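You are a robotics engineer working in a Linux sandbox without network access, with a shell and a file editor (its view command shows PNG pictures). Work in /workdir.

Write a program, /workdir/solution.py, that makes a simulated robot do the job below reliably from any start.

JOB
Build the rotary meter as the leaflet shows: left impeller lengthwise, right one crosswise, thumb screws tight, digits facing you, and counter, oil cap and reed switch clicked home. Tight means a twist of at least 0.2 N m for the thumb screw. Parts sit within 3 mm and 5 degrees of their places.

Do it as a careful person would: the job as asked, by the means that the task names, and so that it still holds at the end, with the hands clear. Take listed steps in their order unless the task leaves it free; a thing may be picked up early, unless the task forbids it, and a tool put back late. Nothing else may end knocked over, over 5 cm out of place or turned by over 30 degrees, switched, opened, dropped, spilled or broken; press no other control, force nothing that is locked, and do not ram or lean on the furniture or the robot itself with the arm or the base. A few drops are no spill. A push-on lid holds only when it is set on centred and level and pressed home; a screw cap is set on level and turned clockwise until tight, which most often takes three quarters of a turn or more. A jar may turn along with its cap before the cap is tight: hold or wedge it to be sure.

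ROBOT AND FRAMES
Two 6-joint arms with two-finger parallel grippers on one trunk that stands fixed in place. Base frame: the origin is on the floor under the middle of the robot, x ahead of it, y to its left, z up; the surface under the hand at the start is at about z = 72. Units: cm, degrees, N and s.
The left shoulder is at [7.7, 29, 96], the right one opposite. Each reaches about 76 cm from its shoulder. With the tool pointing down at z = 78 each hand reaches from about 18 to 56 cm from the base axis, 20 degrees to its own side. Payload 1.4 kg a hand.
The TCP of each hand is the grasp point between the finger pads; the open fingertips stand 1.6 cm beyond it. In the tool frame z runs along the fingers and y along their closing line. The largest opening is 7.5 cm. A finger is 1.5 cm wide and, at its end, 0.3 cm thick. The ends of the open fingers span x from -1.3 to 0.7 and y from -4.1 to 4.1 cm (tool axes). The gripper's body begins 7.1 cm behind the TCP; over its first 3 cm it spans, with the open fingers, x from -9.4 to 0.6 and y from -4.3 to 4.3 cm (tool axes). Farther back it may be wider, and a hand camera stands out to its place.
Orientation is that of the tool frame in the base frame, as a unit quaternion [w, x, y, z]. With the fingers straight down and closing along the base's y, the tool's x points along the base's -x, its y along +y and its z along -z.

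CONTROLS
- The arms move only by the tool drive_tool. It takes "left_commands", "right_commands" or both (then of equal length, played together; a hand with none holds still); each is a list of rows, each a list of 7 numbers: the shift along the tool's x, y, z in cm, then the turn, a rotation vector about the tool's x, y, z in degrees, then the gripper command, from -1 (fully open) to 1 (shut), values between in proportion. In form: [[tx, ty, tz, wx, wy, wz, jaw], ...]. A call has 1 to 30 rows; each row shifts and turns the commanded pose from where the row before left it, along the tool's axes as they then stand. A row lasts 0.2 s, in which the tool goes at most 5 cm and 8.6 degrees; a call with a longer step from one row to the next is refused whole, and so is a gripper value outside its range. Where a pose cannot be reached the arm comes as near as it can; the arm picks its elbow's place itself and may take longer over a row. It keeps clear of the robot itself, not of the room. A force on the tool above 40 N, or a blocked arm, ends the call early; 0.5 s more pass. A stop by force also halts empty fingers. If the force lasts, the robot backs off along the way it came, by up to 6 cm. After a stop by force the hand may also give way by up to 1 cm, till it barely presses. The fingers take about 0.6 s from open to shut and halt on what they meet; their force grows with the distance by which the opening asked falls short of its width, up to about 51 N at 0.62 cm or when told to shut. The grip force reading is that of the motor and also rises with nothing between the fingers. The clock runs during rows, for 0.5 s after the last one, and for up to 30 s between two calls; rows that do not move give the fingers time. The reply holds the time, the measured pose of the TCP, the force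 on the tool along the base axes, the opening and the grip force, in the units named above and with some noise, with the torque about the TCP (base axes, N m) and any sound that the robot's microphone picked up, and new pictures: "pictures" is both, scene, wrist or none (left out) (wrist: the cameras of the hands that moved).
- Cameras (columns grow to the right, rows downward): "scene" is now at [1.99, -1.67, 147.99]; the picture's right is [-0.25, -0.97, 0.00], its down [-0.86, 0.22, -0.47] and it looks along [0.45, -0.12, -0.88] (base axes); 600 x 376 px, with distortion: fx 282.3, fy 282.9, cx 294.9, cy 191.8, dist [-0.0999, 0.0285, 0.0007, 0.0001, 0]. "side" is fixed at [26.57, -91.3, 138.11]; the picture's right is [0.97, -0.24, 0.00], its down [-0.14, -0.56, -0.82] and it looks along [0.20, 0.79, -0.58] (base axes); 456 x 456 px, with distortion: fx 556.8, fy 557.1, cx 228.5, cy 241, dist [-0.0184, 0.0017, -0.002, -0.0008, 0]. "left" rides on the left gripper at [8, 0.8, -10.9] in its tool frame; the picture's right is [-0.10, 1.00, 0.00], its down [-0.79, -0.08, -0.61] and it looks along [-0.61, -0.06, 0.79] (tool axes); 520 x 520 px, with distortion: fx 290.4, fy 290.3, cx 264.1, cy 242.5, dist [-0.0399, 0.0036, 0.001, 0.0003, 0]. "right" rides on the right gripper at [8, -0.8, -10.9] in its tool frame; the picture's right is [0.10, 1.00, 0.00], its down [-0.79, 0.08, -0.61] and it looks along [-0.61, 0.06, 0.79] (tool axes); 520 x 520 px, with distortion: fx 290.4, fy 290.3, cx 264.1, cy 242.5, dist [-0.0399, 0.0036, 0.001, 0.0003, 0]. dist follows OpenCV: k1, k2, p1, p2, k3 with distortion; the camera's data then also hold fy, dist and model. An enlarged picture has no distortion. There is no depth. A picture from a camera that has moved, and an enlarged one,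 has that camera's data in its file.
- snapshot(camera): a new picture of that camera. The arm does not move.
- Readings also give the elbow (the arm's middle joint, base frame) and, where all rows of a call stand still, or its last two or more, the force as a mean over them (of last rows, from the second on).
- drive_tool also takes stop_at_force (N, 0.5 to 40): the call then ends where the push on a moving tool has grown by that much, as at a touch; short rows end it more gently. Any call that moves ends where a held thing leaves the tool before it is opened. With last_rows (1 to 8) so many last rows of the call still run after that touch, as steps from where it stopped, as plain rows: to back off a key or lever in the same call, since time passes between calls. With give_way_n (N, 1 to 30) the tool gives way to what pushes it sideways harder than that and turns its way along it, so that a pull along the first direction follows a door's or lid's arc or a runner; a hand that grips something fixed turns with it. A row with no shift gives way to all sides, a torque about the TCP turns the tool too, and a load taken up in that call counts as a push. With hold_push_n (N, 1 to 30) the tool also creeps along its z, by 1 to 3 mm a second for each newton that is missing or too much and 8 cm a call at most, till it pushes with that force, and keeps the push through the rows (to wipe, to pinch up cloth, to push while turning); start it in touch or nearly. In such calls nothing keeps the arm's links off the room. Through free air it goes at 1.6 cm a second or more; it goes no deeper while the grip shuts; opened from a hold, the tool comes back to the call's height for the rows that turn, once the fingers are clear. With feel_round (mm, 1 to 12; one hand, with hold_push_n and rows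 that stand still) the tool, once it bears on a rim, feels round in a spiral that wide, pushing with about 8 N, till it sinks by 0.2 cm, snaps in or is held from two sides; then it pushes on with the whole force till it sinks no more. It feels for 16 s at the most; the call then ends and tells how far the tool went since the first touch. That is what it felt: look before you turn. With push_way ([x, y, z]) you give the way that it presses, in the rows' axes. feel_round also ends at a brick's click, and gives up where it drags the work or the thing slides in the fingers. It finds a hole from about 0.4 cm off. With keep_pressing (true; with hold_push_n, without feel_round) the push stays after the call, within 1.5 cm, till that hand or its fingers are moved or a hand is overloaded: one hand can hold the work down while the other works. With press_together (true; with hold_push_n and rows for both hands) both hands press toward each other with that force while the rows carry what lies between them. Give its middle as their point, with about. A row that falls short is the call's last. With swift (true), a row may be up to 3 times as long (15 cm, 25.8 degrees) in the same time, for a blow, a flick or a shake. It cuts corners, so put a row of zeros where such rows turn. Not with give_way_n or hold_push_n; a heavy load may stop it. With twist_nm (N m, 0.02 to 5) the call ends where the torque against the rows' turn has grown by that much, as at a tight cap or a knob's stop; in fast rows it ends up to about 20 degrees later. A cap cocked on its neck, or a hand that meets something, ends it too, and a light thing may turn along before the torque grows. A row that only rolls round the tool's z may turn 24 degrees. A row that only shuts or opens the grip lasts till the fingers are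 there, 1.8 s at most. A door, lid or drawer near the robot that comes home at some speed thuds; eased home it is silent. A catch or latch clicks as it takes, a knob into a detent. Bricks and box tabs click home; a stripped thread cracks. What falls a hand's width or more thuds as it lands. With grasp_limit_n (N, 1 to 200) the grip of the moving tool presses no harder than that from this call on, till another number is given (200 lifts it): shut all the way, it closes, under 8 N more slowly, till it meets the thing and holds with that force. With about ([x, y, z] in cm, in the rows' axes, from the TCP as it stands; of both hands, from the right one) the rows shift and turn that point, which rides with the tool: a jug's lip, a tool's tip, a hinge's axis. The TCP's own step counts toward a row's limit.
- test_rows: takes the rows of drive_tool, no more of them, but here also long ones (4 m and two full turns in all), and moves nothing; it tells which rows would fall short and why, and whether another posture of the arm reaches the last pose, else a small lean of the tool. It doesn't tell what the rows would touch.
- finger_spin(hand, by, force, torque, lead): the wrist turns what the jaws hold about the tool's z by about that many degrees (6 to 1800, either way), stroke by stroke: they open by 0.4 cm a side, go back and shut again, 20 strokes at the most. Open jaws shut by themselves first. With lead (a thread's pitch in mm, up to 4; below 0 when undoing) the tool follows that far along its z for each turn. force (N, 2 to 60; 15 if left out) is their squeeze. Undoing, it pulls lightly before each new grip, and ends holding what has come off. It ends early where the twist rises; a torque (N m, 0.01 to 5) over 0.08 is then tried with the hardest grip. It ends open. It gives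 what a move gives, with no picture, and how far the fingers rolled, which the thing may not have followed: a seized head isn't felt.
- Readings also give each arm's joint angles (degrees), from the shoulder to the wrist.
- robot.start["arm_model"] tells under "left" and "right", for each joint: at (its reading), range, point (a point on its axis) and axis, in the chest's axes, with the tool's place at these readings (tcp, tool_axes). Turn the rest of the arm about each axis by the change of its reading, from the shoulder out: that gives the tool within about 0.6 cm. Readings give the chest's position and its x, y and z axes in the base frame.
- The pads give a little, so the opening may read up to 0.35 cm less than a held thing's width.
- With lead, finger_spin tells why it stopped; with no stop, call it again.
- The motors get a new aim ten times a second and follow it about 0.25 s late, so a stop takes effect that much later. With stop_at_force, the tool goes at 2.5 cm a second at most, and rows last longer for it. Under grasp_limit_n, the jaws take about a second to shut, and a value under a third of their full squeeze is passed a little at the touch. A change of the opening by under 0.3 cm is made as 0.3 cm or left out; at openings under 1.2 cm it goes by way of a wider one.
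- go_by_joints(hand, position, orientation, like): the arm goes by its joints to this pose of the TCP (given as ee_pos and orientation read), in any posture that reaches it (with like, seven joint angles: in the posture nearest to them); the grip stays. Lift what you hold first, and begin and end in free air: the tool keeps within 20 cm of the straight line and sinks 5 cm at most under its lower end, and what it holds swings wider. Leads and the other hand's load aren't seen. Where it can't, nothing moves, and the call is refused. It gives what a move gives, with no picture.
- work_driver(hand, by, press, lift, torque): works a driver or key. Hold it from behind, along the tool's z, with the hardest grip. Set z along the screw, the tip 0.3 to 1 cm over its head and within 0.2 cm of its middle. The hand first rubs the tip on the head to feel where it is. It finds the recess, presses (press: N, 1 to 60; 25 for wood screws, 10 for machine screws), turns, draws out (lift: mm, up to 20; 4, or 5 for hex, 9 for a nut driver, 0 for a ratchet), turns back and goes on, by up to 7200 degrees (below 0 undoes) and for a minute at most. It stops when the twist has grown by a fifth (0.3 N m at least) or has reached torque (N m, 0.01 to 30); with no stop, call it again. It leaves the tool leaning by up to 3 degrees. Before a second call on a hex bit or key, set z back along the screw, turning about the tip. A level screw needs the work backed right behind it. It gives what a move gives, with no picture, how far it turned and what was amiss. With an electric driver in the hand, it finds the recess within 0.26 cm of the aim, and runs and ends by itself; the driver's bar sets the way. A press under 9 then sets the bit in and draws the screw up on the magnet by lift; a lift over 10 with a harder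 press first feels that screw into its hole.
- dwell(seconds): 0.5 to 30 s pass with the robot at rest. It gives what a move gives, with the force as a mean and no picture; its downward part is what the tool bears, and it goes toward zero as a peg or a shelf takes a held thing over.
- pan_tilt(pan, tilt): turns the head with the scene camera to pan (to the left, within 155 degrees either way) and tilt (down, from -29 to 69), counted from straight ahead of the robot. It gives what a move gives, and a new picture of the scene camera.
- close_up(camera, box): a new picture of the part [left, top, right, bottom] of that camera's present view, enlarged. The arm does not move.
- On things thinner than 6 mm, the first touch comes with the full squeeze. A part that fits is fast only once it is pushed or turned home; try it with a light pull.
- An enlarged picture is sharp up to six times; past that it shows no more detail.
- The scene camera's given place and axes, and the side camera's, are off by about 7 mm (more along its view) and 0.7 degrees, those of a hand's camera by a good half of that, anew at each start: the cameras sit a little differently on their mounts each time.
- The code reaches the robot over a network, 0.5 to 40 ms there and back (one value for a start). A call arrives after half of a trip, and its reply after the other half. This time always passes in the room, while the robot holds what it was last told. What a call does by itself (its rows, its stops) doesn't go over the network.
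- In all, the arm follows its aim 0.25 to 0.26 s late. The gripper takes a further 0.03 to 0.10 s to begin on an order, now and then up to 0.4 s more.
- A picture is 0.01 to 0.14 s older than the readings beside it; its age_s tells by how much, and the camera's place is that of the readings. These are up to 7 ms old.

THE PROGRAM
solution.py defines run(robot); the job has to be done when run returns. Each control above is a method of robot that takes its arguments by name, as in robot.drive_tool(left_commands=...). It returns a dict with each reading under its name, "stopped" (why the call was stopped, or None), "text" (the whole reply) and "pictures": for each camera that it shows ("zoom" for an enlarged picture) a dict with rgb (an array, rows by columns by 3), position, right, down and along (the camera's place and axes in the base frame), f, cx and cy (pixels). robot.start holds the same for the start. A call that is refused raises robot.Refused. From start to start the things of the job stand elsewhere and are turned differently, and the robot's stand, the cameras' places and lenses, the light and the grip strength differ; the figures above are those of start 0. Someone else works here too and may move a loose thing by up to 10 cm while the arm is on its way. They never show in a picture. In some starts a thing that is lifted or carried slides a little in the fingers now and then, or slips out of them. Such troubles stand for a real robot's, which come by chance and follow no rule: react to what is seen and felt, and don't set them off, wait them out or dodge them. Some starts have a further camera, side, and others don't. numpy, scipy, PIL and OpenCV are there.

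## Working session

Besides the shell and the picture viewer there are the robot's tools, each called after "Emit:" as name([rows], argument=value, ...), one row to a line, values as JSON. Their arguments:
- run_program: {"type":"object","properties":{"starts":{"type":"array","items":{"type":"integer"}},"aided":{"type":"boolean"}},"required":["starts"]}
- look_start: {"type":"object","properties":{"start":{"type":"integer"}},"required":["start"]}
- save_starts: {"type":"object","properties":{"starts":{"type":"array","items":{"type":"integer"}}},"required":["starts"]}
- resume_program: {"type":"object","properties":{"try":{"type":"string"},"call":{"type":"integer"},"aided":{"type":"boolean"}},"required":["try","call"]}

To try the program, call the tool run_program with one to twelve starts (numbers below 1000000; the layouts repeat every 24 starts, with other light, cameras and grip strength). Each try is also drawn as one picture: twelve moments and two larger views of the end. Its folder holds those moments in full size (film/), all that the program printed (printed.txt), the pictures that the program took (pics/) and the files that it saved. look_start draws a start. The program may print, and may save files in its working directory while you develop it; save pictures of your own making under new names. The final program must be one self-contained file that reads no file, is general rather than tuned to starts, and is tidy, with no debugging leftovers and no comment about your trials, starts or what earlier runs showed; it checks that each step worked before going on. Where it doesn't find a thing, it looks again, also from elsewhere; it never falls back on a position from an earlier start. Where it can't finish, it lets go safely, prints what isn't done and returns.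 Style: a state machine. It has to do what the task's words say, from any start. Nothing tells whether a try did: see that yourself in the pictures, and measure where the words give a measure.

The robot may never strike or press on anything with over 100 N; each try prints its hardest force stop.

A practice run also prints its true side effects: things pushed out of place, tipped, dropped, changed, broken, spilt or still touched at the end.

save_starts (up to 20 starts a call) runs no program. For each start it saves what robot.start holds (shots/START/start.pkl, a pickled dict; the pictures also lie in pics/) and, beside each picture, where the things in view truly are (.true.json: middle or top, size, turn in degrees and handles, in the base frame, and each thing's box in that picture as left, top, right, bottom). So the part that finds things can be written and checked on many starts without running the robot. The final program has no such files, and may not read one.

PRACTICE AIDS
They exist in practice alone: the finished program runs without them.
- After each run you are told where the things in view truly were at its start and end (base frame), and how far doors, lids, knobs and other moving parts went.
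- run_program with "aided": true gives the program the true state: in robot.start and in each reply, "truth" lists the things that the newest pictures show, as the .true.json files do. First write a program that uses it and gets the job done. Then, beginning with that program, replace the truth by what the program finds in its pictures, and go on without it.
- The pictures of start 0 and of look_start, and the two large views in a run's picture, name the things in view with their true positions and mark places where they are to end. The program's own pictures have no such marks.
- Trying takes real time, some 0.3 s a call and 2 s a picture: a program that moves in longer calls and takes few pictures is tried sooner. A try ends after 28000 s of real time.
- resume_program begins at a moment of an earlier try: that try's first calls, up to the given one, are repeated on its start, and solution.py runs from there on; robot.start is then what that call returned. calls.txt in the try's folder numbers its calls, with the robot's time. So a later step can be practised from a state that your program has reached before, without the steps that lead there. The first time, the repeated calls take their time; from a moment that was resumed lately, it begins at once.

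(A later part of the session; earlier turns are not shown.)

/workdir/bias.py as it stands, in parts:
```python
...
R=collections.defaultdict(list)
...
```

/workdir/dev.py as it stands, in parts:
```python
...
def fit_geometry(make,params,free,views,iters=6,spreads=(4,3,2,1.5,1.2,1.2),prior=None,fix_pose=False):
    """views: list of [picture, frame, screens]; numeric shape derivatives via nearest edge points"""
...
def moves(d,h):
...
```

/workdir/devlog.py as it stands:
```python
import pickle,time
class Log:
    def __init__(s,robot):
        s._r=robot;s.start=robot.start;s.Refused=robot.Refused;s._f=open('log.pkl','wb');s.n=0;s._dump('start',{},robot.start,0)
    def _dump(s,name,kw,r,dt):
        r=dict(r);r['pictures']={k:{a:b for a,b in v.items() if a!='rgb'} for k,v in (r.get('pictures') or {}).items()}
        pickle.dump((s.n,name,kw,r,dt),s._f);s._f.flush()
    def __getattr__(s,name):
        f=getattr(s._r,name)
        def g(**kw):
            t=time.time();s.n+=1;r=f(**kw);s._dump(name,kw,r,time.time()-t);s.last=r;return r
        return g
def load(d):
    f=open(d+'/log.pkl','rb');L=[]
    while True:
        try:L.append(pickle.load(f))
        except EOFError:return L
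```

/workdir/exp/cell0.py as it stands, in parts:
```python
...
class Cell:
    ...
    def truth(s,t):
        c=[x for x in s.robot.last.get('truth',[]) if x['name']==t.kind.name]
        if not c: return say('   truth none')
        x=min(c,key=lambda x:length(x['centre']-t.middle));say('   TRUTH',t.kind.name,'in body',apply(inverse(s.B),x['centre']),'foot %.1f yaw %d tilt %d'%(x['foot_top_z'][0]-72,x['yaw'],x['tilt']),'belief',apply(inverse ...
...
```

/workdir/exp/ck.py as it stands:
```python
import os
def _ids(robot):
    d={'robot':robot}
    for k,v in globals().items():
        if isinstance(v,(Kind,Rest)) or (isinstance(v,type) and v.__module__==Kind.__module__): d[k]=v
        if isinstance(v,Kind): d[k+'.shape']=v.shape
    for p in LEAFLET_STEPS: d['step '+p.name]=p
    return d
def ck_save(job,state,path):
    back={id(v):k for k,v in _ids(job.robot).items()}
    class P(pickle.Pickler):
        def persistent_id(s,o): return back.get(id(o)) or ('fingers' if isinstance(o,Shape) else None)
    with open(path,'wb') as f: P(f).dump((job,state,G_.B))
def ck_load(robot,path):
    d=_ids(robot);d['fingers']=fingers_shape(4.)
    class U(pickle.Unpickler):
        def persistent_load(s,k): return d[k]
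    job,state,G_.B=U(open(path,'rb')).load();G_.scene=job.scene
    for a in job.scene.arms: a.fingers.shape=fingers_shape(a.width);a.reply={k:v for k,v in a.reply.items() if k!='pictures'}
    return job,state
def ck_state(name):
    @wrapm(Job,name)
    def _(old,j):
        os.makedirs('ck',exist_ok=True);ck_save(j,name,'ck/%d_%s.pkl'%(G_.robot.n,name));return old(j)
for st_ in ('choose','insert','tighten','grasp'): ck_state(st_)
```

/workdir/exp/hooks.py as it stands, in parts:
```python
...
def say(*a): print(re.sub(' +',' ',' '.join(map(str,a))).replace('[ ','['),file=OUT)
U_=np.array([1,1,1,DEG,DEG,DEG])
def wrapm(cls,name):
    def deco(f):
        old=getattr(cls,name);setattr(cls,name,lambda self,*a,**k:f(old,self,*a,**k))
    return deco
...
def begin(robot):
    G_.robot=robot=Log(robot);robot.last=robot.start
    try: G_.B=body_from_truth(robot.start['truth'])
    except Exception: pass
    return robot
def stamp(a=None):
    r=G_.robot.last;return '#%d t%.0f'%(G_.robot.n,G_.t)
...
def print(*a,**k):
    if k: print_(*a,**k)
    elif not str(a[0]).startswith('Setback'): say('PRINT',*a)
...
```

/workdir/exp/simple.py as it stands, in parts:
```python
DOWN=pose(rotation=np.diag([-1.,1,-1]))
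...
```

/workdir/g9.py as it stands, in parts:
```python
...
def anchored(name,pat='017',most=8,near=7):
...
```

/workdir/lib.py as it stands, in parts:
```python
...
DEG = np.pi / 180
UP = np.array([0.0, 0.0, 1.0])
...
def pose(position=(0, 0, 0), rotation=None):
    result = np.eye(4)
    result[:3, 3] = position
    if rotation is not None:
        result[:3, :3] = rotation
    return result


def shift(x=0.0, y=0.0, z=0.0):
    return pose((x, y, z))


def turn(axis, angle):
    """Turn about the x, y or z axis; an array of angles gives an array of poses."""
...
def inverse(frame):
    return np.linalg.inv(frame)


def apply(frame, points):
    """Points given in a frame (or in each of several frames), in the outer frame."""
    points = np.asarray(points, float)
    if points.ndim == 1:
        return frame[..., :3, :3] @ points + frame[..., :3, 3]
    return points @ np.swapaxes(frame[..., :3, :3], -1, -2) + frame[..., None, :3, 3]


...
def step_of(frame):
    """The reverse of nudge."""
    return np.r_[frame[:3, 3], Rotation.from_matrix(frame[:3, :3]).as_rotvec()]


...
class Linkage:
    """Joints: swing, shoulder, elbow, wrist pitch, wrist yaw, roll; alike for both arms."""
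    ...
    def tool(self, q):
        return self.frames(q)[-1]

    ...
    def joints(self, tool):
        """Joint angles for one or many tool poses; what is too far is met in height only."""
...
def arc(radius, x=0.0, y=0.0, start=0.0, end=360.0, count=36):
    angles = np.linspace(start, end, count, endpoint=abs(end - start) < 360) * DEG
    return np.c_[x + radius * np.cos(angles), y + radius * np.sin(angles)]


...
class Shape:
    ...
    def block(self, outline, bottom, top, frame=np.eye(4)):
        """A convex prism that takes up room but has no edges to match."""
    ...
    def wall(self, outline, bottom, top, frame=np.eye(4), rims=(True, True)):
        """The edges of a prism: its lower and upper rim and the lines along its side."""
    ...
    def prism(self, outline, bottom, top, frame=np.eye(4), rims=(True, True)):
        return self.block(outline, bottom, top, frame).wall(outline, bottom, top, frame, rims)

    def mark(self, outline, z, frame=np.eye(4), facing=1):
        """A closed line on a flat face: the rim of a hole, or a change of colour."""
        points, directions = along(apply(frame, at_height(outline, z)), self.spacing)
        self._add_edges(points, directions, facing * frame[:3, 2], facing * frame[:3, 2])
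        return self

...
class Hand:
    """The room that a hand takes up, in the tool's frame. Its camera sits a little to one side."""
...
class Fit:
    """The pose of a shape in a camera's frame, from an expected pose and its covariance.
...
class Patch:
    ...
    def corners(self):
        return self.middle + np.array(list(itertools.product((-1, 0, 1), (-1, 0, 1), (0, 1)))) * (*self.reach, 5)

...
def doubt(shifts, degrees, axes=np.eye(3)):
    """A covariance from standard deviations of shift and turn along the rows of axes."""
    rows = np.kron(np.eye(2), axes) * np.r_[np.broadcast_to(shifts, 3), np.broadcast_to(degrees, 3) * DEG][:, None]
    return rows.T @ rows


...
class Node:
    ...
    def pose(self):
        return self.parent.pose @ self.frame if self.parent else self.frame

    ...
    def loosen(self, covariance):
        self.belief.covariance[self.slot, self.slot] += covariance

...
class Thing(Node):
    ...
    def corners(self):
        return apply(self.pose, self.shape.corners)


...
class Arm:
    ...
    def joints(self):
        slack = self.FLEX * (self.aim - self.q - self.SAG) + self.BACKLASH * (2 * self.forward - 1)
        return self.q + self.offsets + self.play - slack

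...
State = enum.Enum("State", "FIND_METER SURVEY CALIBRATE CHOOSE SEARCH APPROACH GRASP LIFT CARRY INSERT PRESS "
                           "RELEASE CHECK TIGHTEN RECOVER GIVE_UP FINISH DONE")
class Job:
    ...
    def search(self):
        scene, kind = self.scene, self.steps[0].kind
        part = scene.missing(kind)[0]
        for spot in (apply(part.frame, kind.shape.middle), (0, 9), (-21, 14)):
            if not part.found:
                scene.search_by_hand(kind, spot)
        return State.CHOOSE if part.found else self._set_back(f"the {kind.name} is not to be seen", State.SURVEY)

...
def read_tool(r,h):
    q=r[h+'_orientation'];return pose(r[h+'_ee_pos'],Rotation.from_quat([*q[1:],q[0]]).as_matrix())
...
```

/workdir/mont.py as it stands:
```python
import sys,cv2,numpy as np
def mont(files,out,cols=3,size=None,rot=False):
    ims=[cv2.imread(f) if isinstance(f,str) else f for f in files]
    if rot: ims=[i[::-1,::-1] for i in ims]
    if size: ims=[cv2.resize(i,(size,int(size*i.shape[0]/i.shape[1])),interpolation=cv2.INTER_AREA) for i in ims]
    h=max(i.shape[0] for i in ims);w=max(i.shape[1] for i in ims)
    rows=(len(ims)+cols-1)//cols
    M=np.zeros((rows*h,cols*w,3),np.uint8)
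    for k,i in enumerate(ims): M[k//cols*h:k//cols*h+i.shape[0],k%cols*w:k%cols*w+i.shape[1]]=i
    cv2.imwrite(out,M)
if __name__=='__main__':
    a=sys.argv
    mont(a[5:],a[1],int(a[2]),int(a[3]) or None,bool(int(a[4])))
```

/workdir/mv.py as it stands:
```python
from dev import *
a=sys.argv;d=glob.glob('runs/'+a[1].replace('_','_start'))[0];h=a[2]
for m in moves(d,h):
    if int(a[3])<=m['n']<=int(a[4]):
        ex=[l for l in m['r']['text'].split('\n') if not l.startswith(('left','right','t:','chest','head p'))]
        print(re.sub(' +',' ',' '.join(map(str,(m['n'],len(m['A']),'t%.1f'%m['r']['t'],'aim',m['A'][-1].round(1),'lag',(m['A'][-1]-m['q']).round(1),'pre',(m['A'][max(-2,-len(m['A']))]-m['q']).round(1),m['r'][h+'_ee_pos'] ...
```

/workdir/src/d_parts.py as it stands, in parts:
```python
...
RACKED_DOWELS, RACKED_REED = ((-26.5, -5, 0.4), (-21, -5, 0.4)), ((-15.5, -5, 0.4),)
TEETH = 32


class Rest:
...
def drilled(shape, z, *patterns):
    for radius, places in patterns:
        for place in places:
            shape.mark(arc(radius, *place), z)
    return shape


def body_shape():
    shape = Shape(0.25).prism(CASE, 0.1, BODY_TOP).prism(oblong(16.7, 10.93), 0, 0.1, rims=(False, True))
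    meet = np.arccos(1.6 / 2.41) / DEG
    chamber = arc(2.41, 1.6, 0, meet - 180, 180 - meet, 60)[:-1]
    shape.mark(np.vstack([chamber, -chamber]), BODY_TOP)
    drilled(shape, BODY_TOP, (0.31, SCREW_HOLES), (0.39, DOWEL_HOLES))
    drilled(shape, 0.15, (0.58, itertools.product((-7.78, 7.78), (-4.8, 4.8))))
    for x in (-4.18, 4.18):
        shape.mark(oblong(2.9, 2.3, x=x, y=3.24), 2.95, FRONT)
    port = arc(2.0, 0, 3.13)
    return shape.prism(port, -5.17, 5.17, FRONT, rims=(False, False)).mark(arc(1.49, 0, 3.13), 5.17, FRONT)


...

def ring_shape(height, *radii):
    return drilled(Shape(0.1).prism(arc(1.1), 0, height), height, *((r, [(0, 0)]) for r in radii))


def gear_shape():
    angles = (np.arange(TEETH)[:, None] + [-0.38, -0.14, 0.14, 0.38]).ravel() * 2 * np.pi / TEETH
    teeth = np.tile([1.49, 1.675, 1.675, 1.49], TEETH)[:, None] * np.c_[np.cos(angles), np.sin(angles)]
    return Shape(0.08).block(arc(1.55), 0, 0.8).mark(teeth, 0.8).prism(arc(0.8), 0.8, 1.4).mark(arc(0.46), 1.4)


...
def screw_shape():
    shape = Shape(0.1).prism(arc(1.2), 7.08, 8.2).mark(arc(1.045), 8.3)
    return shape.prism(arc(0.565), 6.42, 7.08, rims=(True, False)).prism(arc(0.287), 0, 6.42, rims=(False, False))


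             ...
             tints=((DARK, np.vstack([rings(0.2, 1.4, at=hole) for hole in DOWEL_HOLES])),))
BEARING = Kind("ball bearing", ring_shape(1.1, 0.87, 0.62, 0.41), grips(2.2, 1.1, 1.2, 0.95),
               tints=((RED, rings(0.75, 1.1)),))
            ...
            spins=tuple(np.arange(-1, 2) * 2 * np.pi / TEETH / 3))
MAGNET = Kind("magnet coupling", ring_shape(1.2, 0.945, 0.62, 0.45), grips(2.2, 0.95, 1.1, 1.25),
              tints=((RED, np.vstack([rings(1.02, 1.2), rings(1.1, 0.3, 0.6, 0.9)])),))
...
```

View /tmp/m.png

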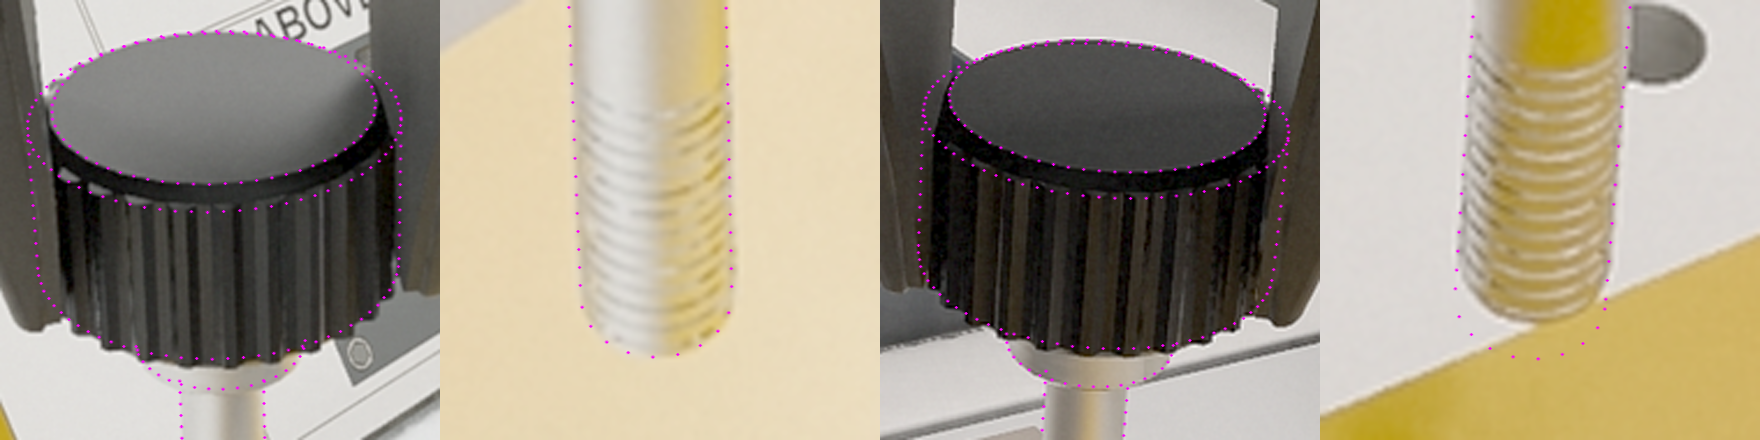

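```bash
cd /workdir && cat > q.py <<'E'
from g9 import *
def screw(R,z0,rt,rc,zc,r,zt,rtip):
    s=Shape(0.04).wall(arc(rtip),zt,zt,rims=(True,False));s.spacing=.1
    s.prism(arc(R),z0,8.1,rims=(True,False)).block(arc(rt),8.1,8.3).mark(arc(rt),8.3)
    return s.prism(arc(rc),zc,z0,rims=(True,False)).prism(arc(r),.15,zc,rims=(False,False)).block(arc(.15),0,.15)
V=anchored('thumb screw',most=10,near=30)
p=dict(R=1.24,z0=7.07,rt=1.09,rc=.6,zc=6.4,r=.3,zt=.15,rtip=.3)
sh=screw(**p)
for v in V:
    f=Fit(v[0],sh,v[1],np.linalg.inv(np.linalg.inv(doubt(.3,3))+v[4]),v[2]);v[1]=f.frame
p=fit_geometry(screw,p,['R','z0','rt','rc','zc','r'],V,6,(2,2,1.5,1.2))
sh=screw(**p);r=[]
for v in V:
    f=Fit(v[0],sh,v[1],doubt(.3,3),v[2]);r.append([f.match,*(apply(f.frame,UP*z)[2]-apply(v[1],UP*z)[2] for z in(0,4,8))])
print(np.array(r).T)
p=fit_geometry(screw,p,['R','z0','rt','rc','zc','r','zt'],V,6,(2,2,1.5,1.2))
E
./py q.py
```

```text
thumb screw 22
match 0.79 R=1.253, z0=7.030, rt=1.089, rc=0.591, zc=6.334, r=0.300
[[ 0.78  0.77  0.76  0.79  0.79  0.79  0.82  0.81  0.81  0.81  0.76  0.71  0.72  0.72  0.74  0.73  0.74  0.74  0.76  0.75  0.76  0.76]
 [ 0.01 -0.01  0.03  0.01  0.03 -0.01 -0.03 -0.02 -0.06 -0.04 -0.05  0.01  0.04 -0.04  0.06  0.06  0.04  0.05  0.07  0.04  0.04 -0.  ]
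 [ 0.01 -0.01  0.03  0.01  0.03 -0.01 -0.04 -0.02 -0.08 -0.06 -0.04  0.02  0.05 -0.05  0.08  0.07  0.05  0.06  0.08  0.05  0.06 -0.  ]
 [ 0.01 -0.01  0.04  0.01  0.04 -0.01 -0.05 -0.03 -0.1  -0.07 -0.03  0.02  0.06 -0.06  0.1   0.09  0.06  0.07  0.1   0.06  0.07 -0.  ]]
match 0.79 R=1.253, z0=7.021, rt=1.101, rc=0.590, zc=6.338, r=0.299, zt=0.229
```

```bash
cd /workdir && python3 - <<'E'
import re
p='src/d_parts.py';s=open(p).read()
s=s.replace('''    shape = Shape(0.1).prism(arc(1.2), 7.08, 8.2).mark(arc(1.045), 8.3)
    return shape.prism(arc(0.565), 6.42, 7.08, rims=(True, False)).prism(arc(0.287), 0, 6.42, rims=(False, False))
''','''    shape = Shape(0.04).wall(arc(0.3), 0.2, 0.2, rims=LOWER_RIM)
    shape.spacing = 0.1
    shape.block(arc(0.15), 0, 0.2).prism(arc(0.3), 0.2, 6.33, rims=NO_RIM).prism(arc(0.59), 6.33, 7.02, rims=LOWER_RIM)
    return shape.prism(arc(1.25), 7.02, 8.1, rims=LOWER_RIM).block(arc(1.1), 8.1, 8.3).mark(arc(1.096), 8.3)
''')
s=s.replace('rims=(True, False)','rims=LOWER_RIM').replace('rims=(False, False)','rims=NO_RIM').replace('rims=(False, True)','rims=UPPER_RIM')
s=s.replace('TEETH = 32\n','TEETH = 32\nLOWER_RIM, UPPER_RIM, NO_RIM = (True, False), (False, True), (False, False)\n')
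s=s.replace('''def ring_shape(height, *radii):
    return drilled(Shape(0.1).prism(arc(1.1), 0, height), height, *((r, [(0, 0)]) for r in radii))''','''def ring_shape(chamfer, height, *radii):
    shape = Shape(0.1).block(arc(1.1 - chamfer), 0, chamfer).prism(arc(1.1), chamfer, height)
    return drilled(shape, height, *((radius, [(0, 0)]) for radius in radii))''')
s=s.replace('ring_shape(1.1, 0.87, 0.62, 0.41)','ring_shape(0.1, 1.1, 0.893, 0.6, 0.525)').replace('ring_shape(1.2, 0.945, 0.62, 0.45)','ring_shape(0.03, 1.2, 0.945, 0.62, 0.45)')
s=s.replace('[1.49, 1.675, 1.675, 1.49]','[1.476, 1.663, 1.663, 1.476]').replace('mark(arc(0.46), 1.4)','mark(arc(0.455), 1.4)')
open(p,'w').write(s)
p='exp/hooks.py';s=open(p).read()
s=s.replace("if not l.startswith(('left','right','t:','chest','head p'))]","if not l.startswith(('left_','right_','left joints','right joints','t:','chest','head p'))]")
open(p,'w').write(s)
s=open('mv.py').read().replace("('left','right','t:'","('left_','right_','left joints','right joints','t:'");open('mv.py','w').write(s)
E
cat > exp/r1.py <<'E'
def run(robot):
    robot=begin(robot)
    try:
        j,st=ck_load(robot,'/workdir/rep/017_0/ck/415_insert.pkl');s=j.scene
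        rng=np.random.default_rng(0)
        for i in range(90):
            a=s.arms[i%2];k=a.linkage
            y=rng.uniform(-45,22)*k.mirror;z=rng.choice([73,75,78,82,88,96]);p=np.array([40,y,z]);az=np.arctan2(y-k.base[1],28-k.base[0])/DEG
            T=pose(p)@turn('z',az*DEG)@turn('y',-rng.uniform(-10,30)*DEG)@turn('z',(rng.uniform(-50,50)-.7*az)*DEG)@DOWN
            P=[k.tool(a.aim),*k.tool(np.linspace(a.aim,k.joints(shift(z=98-z)@T),4)[1:])]+[shift(-1.*n)@T for n in range(27)]
            rows=[[*map(float,step_of(inverse(u)@v)/U_),a.jaw] for u,v in zip(P,P[1:])]
            try: r=robot.test_rows(**{a.side+'_commands':rows});pickle.dump((a.side,P[1:],r['text']),open('tests.pkl','ab'))
            except robot.Refused as e: say('REF',e)
        t=j.transfer;t.part.loosen(doubt(.5,3));j.MOST_SETBACKS=2
        j.run(State[st.upper()]);say('END',stamp())
    except Exception: say(traceback.format_exc())
E
python3 build.py devlog.py exp/simple.py exp/t1.py exp/hooks.py exp/ck.py exp/r1.py && ./py bias.py 017 | grep "screw\|bear\|gear'"
```

```text
('ball bearing', False) 13 [ 0.83 -0.16 -0.03  0.02 -0.02 -0.01] [0.08 0.28 0.05 0.04 0.04 0.03]
('ball bearing', True) 27 [ 0.91 -0.22  0.24  0.04 -0.01  0.21] [0.03 0.3  0.18 0.07 0.06 0.15]
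('thumb screw', True) 24 [ 0.73 -0.13 -0.65 -0.18 -0.07 -0.62] [0.05 0.39 0.03 0.05 0.1  0.04]
('timing gear', False) 4 [0.84 0.19 0.14 0.04 0.01 0.1 ] [0.03 0.24 0.04 0.02 0.05 0.03]
('timing gear', True) 14 [ 0.87  0.18  0.1  -0.    0.02  0.09] [0.03 0.41 0.06 0.07 0.04 0.06]
```

Emit:
resume_program(try="017_start0", call=415, aided=true)

```text
start 0: the program ran to its end; ended at 1099 s after 313 calls; force stops 0; side effects: rm screw0 is still touched; picture: runs/018_start0/film.png
truly, at the start (base frame, cm): impeller middle [55.5, 15.0, 77.6], turned -65.0 degrees; dowel pin middle [41.5, 16.0, 74.2], turned -90.0 degrees; ball bearing middle [64.5, 17.8, 72.6], turned -167.0 degrees; timing gear middle [28.4, -3.6, 72.7], turned 30.0 degrees; impeller middle [55.5, 6.0, 77.6], turned -125.0 degrees; dowel pin middle [41.5, 10.5, 74.2], turned -90.0 degrees; ball bearing middle [28.6, 16.5, 72.6], turned 9.0 degrees; timing gear middle [34.8, 16.7, 72.7], turned -134.0 degrees; head plate middle [52.8, -30.2, 72.7], turned -105.0 degrees; magnet coupling middle [56.5, 0.0, 72.6], turned -107.0 degrees; gear cover middle [38.9, -30.9, 74.4], turned 86.0 degrees; thumb screw middle [48.1, 14.8, 76.6], turned -90.0 degrees; thumb screw middle [48.4, 1.4, 73.5], turned 74.0 degrees; oil cap middle [29.6, -14.9, 72.9], turned 25.0 degrees; counter middle [30.8, -41.9, 73.8], turned -8.0 degrees; reed switch middle [40.5, 1.7, 74.0], turned -144.0 degrees
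truly, at the end (base frame, cm): impeller middle [46.5, -8.9, 77.7], turned -90.0 degrees; dowel pin middle [48.3, -15.1, 78.5], turned -101.0 degrees; ball bearing middle [46.5, -12.1, 79.1], turned -178.0 degrees; timing gear middle [46.5, -8.9, 80.4], turned 171.0 degrees; impeller middle [46.5, -12.1, 77.7], turned 180.0 degrees; dowel pin middle [48.3, -5.9, 78.5], turned -150.0 degrees; ball bearing middle [46.5, -8.9, 79.1], turned 158.0 degrees; timing gear middle [46.5, -12.2, 80.4], turned -125.0 degrees; head plate middle [46.6, -10.5, 78.6], turned -90.0 degrees; magnet coupling middle [46.5, -8.9, 81.7], turned -100.0 degrees; gear cover middle [46.6, -10.5, 81.7], turned -90.0 degrees; thumb screw middle [46.1, -5.2, 81.1], turned -79.0 degrees; thumb screw middle [48.4, 1.4, 73.5], turned 74.0 degrees; oil cap middle [29.6, -14.9, 72.9], turned 25.0 degrees; counter middle [30.8, -41.9, 73.8], turned -8.0 degrees; reed switch middle [40.5, 1.7, 74.0], turned -144.0 degrees
```

```bash
cd /workdir; grep -v "plate m\|cover m" runs/018_start0/out.txt | head -32 | cut -c1-200; grep "^stroke\|SETB\|TEXT\|Trace" runs/018_start0/out.txt | sed 's/belief.*//' | cut -c1-170
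```

```text
INSERT #90 t0
	#92 l screw m0.79 n266 s1.2 [0.42 -0.37 -0.26 0.14 0.14 -0.75] 
	trim 5.4 x3 [-0.69 0.42] [0.02 -0.01 -0. 1.27 0.52 0.91] h5.86
	#97 l screw m0.81 n257 s0.3 [0.01 -0.02 -0.02 -0. 0.03 -0.12] 
	trim 5.4 x0 [0.02 0.03] [0.02 0.03 0. 1.31 0.53 1.1 ] h5.85
	= left thumb screw [-0.11 0.09 0.4 0.89 1.87 -1.05] TRUE [-5.2 -0.3 10.4] foot 6.2 yaw 17 tilt 2 belief [-5.33 -0.37 10.45] yaw 9 tilt 2
PRESS #100 t630
	= left thumb screw [-0.05 0.1 0.4 0.94 1.75 -1.01] TRUE [-5.2 -0.3 10.4] foot 6.2 yaw 17 tilt 2 belief [-5.33 -0.32 10.45] yaw 9 tilt 2
RELEASE #101 t631
CHECK #103 t635
	#105 l screw m0.72 n153 s2.2 [-0.04 0.06 -0.25 -0.41 -0.04 1.64] 
SETBACK #105 t635 the left thumb screw does not sit right
	= left thumb screw [-0.02 0.04 -0.27 -0.4 -0.06 1.62] TRUE [-5.3 -0.4 9.7] foot 5.6 yaw 20 tilt 0 belief [-5.36 -0.43 9.78] yaw 12 tilt 1
CHOOSE #105 t635
PLAN thumb screw -> left thumb screw right c0.4 w2.40 pinch [0. 0. 7.65] rel20 [32. 37. 82. 41. -5. 11.] [31. 37. 82. 42. 6. -17.]
	cpu 10
APPROACH #105 t635
	#108 r screw m0.70 n133 s1.5 [-0. 0.05 0.06 0.44 0.09 0.9 ] 
GRASP #108 t657
	#110 r screw m0.66 n142 s1.5 [-0.04 -0.06 -0. 0.18 0.18 0.36] 
	trim 1.1602291805765759 x0 [0.03 0.07] [0.03 0.07 -0.01 0.55 0.5 1.03] h1.55
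	#112 r screw m0.69 n148 s1.3 [-0.02 -0.08 0.01 0.07 0.03 -0.1 ] 
	trim 0 x1 [0.06 0.08] [-0.04 -0.06 0.02 0.92 -0.11 0.93] h0.28
	#114 r screw m0.68 n146 s1.4 [-0.03 0.05 0.05 0.13 0.02 -0.09] 
	trim 0 x0 [-0.06 -0.02] [-0.06 -0.02 0.01 1. -0.07 0.84] h0.25
LIFT #116 t665
	#118 r screw m0.69 n164 s0.3 [0.02 0.01 -0.03 0.1 -0.08 -0.11] 
	in hand [0.06 -0.03 -0.02 -1.22 -0.58 -0.35] w 2.28 TRUE [-5.3 -0.4 11.9] foot 7.8 yaw 20 tilt 2 belief [-5.34 -0.41 11.97] yaw 13 tilt 2
CARRY #118 t668
	#120 r screw m0.65 n252 s0.6 [0. -0.02 0.01 -0.08 -0.1 0.9 ] 
INSERT #121 t672
	#123 r screw m0.62 n253 s0.5 [-0. -0.01 0. -0.06 0.01 0.31] 
SETBACK #105 t635 the left thumb screw does not sit right
stroke 0 #148 t710 2.31 T [0.13, -0.02, 0.1] F [-6.0, -5.3, -0.4] [0.32 1.05 -1.17 1.14 -1.48 1.08] TRUE [-5.3 -0.4 9.7] foot 5.6 yaw -71 tilt 0 
stroke 1 #155 t727 2.29 T [0.09, -0.03, 0.11] F [-6.8, -5.7, -0.1] [0.25 1.3 -0.62 0.57 -1.6 1.22] TRUE [-5.3 -0.4 9.7] foot 5.5 yaw 169 tilt 0 
stroke 2 #162 t744 2.29 T [-0.05, 0.11, 0.12] F [-5.2, -5.0, -0.1] [0.24 1.45 -1.02 0.9 -1.48 1.42] TRUE [-5.3 -0.4 9.6] foot 5.5 yaw 50 tilt 0 
stroke 3 #169 t761 2.29 T [-0.1, 0.14, 0.12] F [-5.3, -5.3, -0.6] [0.19 1.55 -1.43 1.39 -1.48 1.61] TRUE [-5.3 -0.4 9.6] foot 5.5 yaw -69 tilt 0 
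stroke 4 #176 t778 2.29 T [0.1, 0.06, 0.11] F [-5.9, -6.1, 0.6] [0.18 1.15 -0.57 0.6 -1.51 1.11] TRUE [-5.3 -0.4 9.6] foot 5.4 yaw 171 tilt 0 
stroke 5 #183 t796 2.29 T [0.04, 0.0, 0.08] F [-7.9, -6.5, -0.2] [0.05 1.53 -0.95 0.77 -1.38 1.5 ] TRUE [-5.3 -0.4 9.5] foot 5.4 yaw 52 tilt 0 
stroke 6 #190 t813 2.29 T [-0.02, 0.12, 0.09] F [-5.7, -5.9, 0.4] [0.21 1.12 -0.49 0.4 -1.65 1.39] TRUE [-5.3 -0.4 9.5] foot 5.4 yaw -67 tilt 0 
stroke 7 #197 t830 2.31 T [-0.04, 0.12, 0.13] F [-4.3, -4.2, -0.7] [0.21 1.34 -0.8 0.83 -1.7 1.6 ] TRUE [-5.3 -0.4 9.5] foot 5.3 yaw 174 tilt 0 
stroke 8 #204 t847 2.31 T [0.18, -0.09, 0.1] F [-6.3, -5.4, -0.6] [0.14 1.1 -0.47 0.56 -1.47 0.99] TRUE [-5.3 -0.4 9.4] foot 5.3 yaw 53 tilt 0 
stroke 9 #211 t864 2.31 T [0.08, 0.07, 0.08] F [-5.3, -6.0, -0.1] [0.1 1.44 -0.79 0.73 -1.42 1.09] TRUE [-5.3 -0.4 9.4] foot 5.3 yaw -66 tilt 0 
stroke 10 #219 t882 2.31 T [-0.06, 0.03, 0.04] F [-6.9, -5.2, -0.3] [0.04 1.46 -1.05 0.77 -1.89 1.59] TRUE [-5.3 -0.4 9.4] foot 5.2 yaw 176 tilt 0 
stroke 11 #226 t899 2.29 T [-0.03, 0.16, 0.14] F [-5.5, -5.1, -0.4] [0.08 1.32 -0.89 1.05 -1.46 1.37] TRUE [-5.3 -0.4 9.3] foot 5.2 yaw 56 tilt 0 
stroke 12 #234 t917 2.29 T [0.17, -0.14, 0.08] F [-7.2, -5.7, 0.0] [-0.01 1.13 -0.53 0.52 -1.5 0.88] TRUE [-5.3 -0.4 9.3] foot 5.2 yaw -64 tilt 0 
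stroke 13 #242 t936 2.31 T [-0.03, 0.03, 0.1] F [-5.7, -5.6, 0.1] [0.06 1.29 -0.82 1.16 -1.65 1.38] TRUE [-5.3 -0.4 9.3] foot 5.1 yaw 178 tilt 0 
stroke 14 #251 t955 2.33 T [0.21, -0.02, 0.08] F [-6.9, -5.5, 0.1] [0.04 1.39 -1.05 1.03 -1.74 1.08] TRUE [-5.3 -0.4 9.2] foot 5.1 yaw 58 tilt 0 
stroke 15 #258 t972 2.29 T [-0.06, 0.14, 0.11] F [-5.6, -6.3, -0.8] [0.1 1.38 -1.03 1.11 -1.25 1.5 ] TRUE [-5.3 -0.4 9.2] foot 5.1 yaw -62 tilt 0 
stroke 16 #266 t991 2.29 T [-0.06, 0.13, 0.11] F [-6.3, -4.4, -0.2] [0.03 1.68 -1.49 1.64 -1.66 1.38] TRUE [-5.3 -0.4 9.2] foot 5.0 yaw -180 tilt 0 
stroke 17 #273 t1008 2.29 T [-0.06, 0.11, 0.13] F [-4.8, -5.7, -0.4] [0.06 1.61 -1.37 1.75 -1.03 1.5 ] TRUE [-5.3 -0.4 9.1] foot 5.0 yaw 61 tilt 0 
stroke 18 #281 t1026 2.31 T [0.06, 0.03, 0.33] F [-4.1, -4.9, 0.1] [0.22 1.34 -1.01 2.02 -1.03 2.48] TRUE [-5.3 -0.4 9.1] foot 5.0 yaw 18 tilt 0 
stroke 19 #289 t1045 2.31 T [0.04, 0.06, 0.34] F [-5.2, -5.6, 0.3] [0.16 1.49 -1.51 2.44 -1. 2.7 ] TRUE [-5.3 -0.4 9.1] foot 5.0 yaw 16 tilt 0 
stroke 20 #297 t1063 2.31 T [0.06, 0.09, 0.38] F [-4.7, -5.6, 0.1] [0.21 1.28 -0.92 1.99 -1.1 2.9 ] TRUE [-5.3 -0.4 9.1] foot 5.0 yaw 14 tilt 0 
stroke 21 #305 t1081 2.29 T [0.14, 0.02, 0.39] F [-5.8, -5.7, 0.0] [0.04 1.17 -0.9 1.73 -1. 2.72] TRUE [-5.3 -0.4 9.1] foot 5.0 yaw 12 tilt 0 
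	TEXT #313 t1099 ['stopped in row 17 (right hand): the held thing left the tool; the commanded pose is now the measured one']
SETBACK #313 t1099 the right arm was stopped: stopped in row 17 (right hand): the held thing left the tool; the commanded pose is now the measured one
```

```bash
cd /workdir
cat > q.py <<'E'
from dev import *
f=open('runs/018_start0/tests.pkl','rb');R=[]
while True:
    try:R.append(pickle.load(f))
    except EOFError:break
print(R[0][2][:900]);print(np.mean([l[4] for l in load('runs/018_start0') if l[1]=='test_rows']))
import collections
print(collections.Counter(x for r in R for x in re.findall(r'row \d+: ([^;]*);',r[2])))
E
./py q.py
```

```text
left hand would fall short: row 3, 4, 26, 27, 28, 29, 30 (row 3: joint 4 at its end (1 is at the shoulder); short by 5.0 cm and 16.0 degrees; no clear posture reaches the last pose from here)
0.7081012831793891
Counter({"the arm would meet the robot's body": 43, 'joint 4 at its end (1 is at the shoulder)': 18, 'the arm would meet the other arm': 18, "the arm can't take that pose from this posture": 2})
```

```bash
cd /workdir && cat > q.py <<'E'
from dev import *
f=open('runs/018_start0/tests.pkl','rb');R=[]
while True:
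    try:R.append(pickle.load(f))
    except EOFError:break
st=load('runs/017_start0')[0][3];out=[]
for h,P,t in R:
    m=re.search(r"row (\d+): the arm would meet the robot's body; short by ([\d.]+)",t);k=Linkage(st,h)
    if m:
        i=int(m[1])-1;T=shift(float(m[2]))@P[i];H=Hand(4,k.mirror);c=(T@H.camera)[:3,3];cs=apply(T,H.corners[:-8]);q=k.joints(T)
        if i>4: out.append((c[2],h[0],'tcp',T[:3,3].round(1),'cam',c.round(1),'minx',cs[cs[:,0].argmin()].round(1),(q/DEG).round()[:4]))
for o in sorted(out,key=lambda o:o[0]): print(re.sub(' +',' ',' '.join(map(str,o[1:]))))
for m in moves('runs/017_start5','right'):
    if m['n'] in(316,360): print((read_tool(m['r'],'right')@Hand(4,1).camera)[:3,3])
E
./py q.py
```

```text
r tcp [ 30.9 -39. 75. ] cam [ 17.7 -38.2 81.6] minx [ 27. -42. 81.7] [-15. 16. 156. -21.]
l tcp [29.4 36.7 73. ] cam [18. 34.2 82. ] minx [25.7 40.1 79.7] [ 16. 22. 148. -6.]
l tcp [30.7 16.2 75. ] cam [17.9 17. 82.3] minx [26.2 21.7 79.4] [-20. 19. 154. -21.]
l tcp [26.1 8. 75. ] cam [18.1 18. 82.3] minx [20.5 7.6 81.1] [-49. 21. 143. -8.]
l tcp [28.9 35.5 73. ] cam [18.3 39.7 82.4] minx [24.2 31.6 78.6] [ 6. 21. 155. -14.]
l tcp [28.4 -3.2 75. ] cam [18.2 3.1 83.6] minx [25.2 -5. 82.5] [-52. 37. 114. 9.]
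l tcp [29.5 -2.2 75. ] cam [17.9 0.4 83.7] minx [25.9 4.2 79.1] [-46. 33. 129. -11.]
l tcp [29. -9.4 75. ] cam [18. -7.5 84.7] minx [25.3 -3.3 79.2] [-53. 41. 115. -3.]
l tcp [28.8 17.2 75. ] cam [18. 14.8 84.8] minx [24.1 21.4 80.4] [-19. 18. 151. -6.]
r tcp [ 25.6 -24.9 75. ] cam [ 17.3 -19.9 86.1] minx [ 21.4 -27.8 81.6] [ 4. 14. 152. 7.]
l tcp [29.8 24.2 78. ] cam [18.1 20.5 86.1] minx [24. 27.8 82.7] [ -3. 4. 159. -8.]
l tcp [27.3 5.9 78. ] cam [16.5 10.4 86.9] minx [24.5 3.5 85.5] [-43. 20. 132. 9.]
l tcp [23.5 16.6 75. ] cam [16.7 11.9 87.2] minx [21. 19.6 80.4] [-28. 24. 138. 23.]
r tcp [ 22.3 -29.8 78. ] cam [ 12.3 -24.7 87.6] minx [ 17.3 -32.6 84. ] [-10. -8. 165. 9.]
r tcp [ 21.8 -21. 78. ] cam [ 10.8 -21.1 87.8] minx [ 18.9 -25.7 84.3] [ 22. -2. 159. 10.]
l tcp [22.5 44.6 82. ] cam [10. 39.9 88.3] minx [17.6 46.5 88.4] [ 40. -16. 160. 7.]
l tcp [21.4 8.9 82. ] cam [14.4 20. 88.8] minx [15.2 9.4 87.5] [-58. -3. 149. 7.]
l tcp [19.2 11.3 82. ] cam [ 7.6 17.2 88.9] minx [15. 9.4 88.9] [-52. -12. 157. 9.]
l tcp [18.6 7.4 78. ] cam [ 9.1 6.5 89.2] minx [16.1 11.9 84.6] [-52. 14. 141. 19.]
r tcp [ 20.5 -39.1 78. ] cam [ 12.3 -43.9 89.3] minx [ 17.1 -35.5 84.7] [-20. 0. 157. 17.]
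r tcp [ 19.7 -44.8 82. ] cam [ 10.8 -35.7 89.3] minx [ 13.5 -45.1 87.5] [-55. -15. 158. 14.]
r tcp [ 20.9 -24.3 78. ] cam [ 14.7 -30.7 89.7] minx [ 17.5 -21.5 85.1] [ 25. 6. 151. 22.]
r tcp [ 21.6 -35.9 82. ] cam [ 9.6 -35.6 90.5] minx [ 18.6 -39.6 88.8] [-18. -22. 160. 23.]
r tcp [ 22.5 -17.8 82. ] cam [ 10.8 -15.5 90.7] minx [ 17. -22.1 86.5] [ 24. -22. 166. 10.]
l tcp [19.1 -3.9 82. ] cam [ 7.7 -1. 90.9] minx [15.9 2.5 86.3] [-63. 13. 135. 4.]
l tcp [20. 13.4 82. ] cam [ 8.9 12. 91.6] minx [15.5 18.1 87.2] [-40. -15. 159. 15.]
l tcp [20.4 31.9 82. ] cam [11.2 25.8 91.8] minx [15.2 34.2 88.1] [ 20. -24. 161. 29.]
r tcp [ 18.4 -40.1 82. ] cam [ 8.1 -38. 92.4] minx [ 15.7 -43.6 89. ] [-35. -12. 154. 30.]
r tcp [ 19.2 -40.2 82. ] cam [ 9.3 -42.7 92.6] minx [ 16.3 -35.7 88.4] [-27. -15. 156. 29.]
l tcp [19.8 40.5 82. ] cam [12.7 33.3 92.7] minx [15.1 42.1 88.7] [ 42. -6. 149. 30.]
l tcp [19.7 8.7 82. ] cam [15.6 17.8 92.9] minx [15. 7.9 88.8] [-59. 11. 130. 32.]
l tcp [18.5 5.2 82. ] cam [ 9.4 3.2 93.5] minx [15.7 9.3 88.6] [-55. 10. 133. 31.]
l tcp [18.4 12.2 82. ] cam [11.1 7.6 94. ] minx [15.6 15.3 87.2] [-43. 4. 140. 38.]
r tcp [ 20.2 -23.8 82. ] cam [ 14.9 -30.3 94.2] minx [ 17. -21. 87.1] [ 27. -0. 145. 38.]
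r tcp [ 21.5 -16.6 88. ] cam [ 13.3 -26.9 94.7] minx [ 14.9 -16.4 93. ] [ 50. -29. 152. 30.]
r tcp [ 22.2 -19.3 88. ] cam [ 13.6 -29.2 94.7] minx [ 15.4 -18.8 92.8] [ 44. -34. 154. 31.]
r tcp [ 23.6 -18.5 88. ] cam [ 11.5 -23.5 94.7] minx [ 19.1 -16. 94.5] [ 31. -26. 149. 31.]
l tcp [19.7 14.2 88. ] cam [11.9 23.8 96. ] minx [13.9 13.4 93.9] [-54. -20. 144. 35.]
r tcp [ 18.7 -37.3 88. ] cam [ 8.8 -42.1 97.8] minx [ 13.6 -33.6 93.4] [-15. -43. 156. 49.]
r tcp [ 22.8 -29.9 88. ] cam [ 13.1 -29.5 99.1] minx [ 21. -34.1 95. ] [ -2. -13. 139. 50.]
r tcp [ 18.5 -41.1 88. ] cam [ 10.9 -35.4 99.3] minx [ 14.7 -43.6 95. ] [-43. -12. 138. 51.]
r tcp [ 20.1 -23.6 88. ] cam [ 12.8 -27.5 100.2] minx [ 18.1 -19.8 93. ] [ 24. -9. 137. 55.]
l tcp [19.1 26.7 96. ] cam [ 8.3 33.6 103.2] minx [ 12.9 24.2 101. ] [-30. -49. 140. 64.]
[16.58 -5.13 87.82]
[16.44 -2.07 87.5 ]
```

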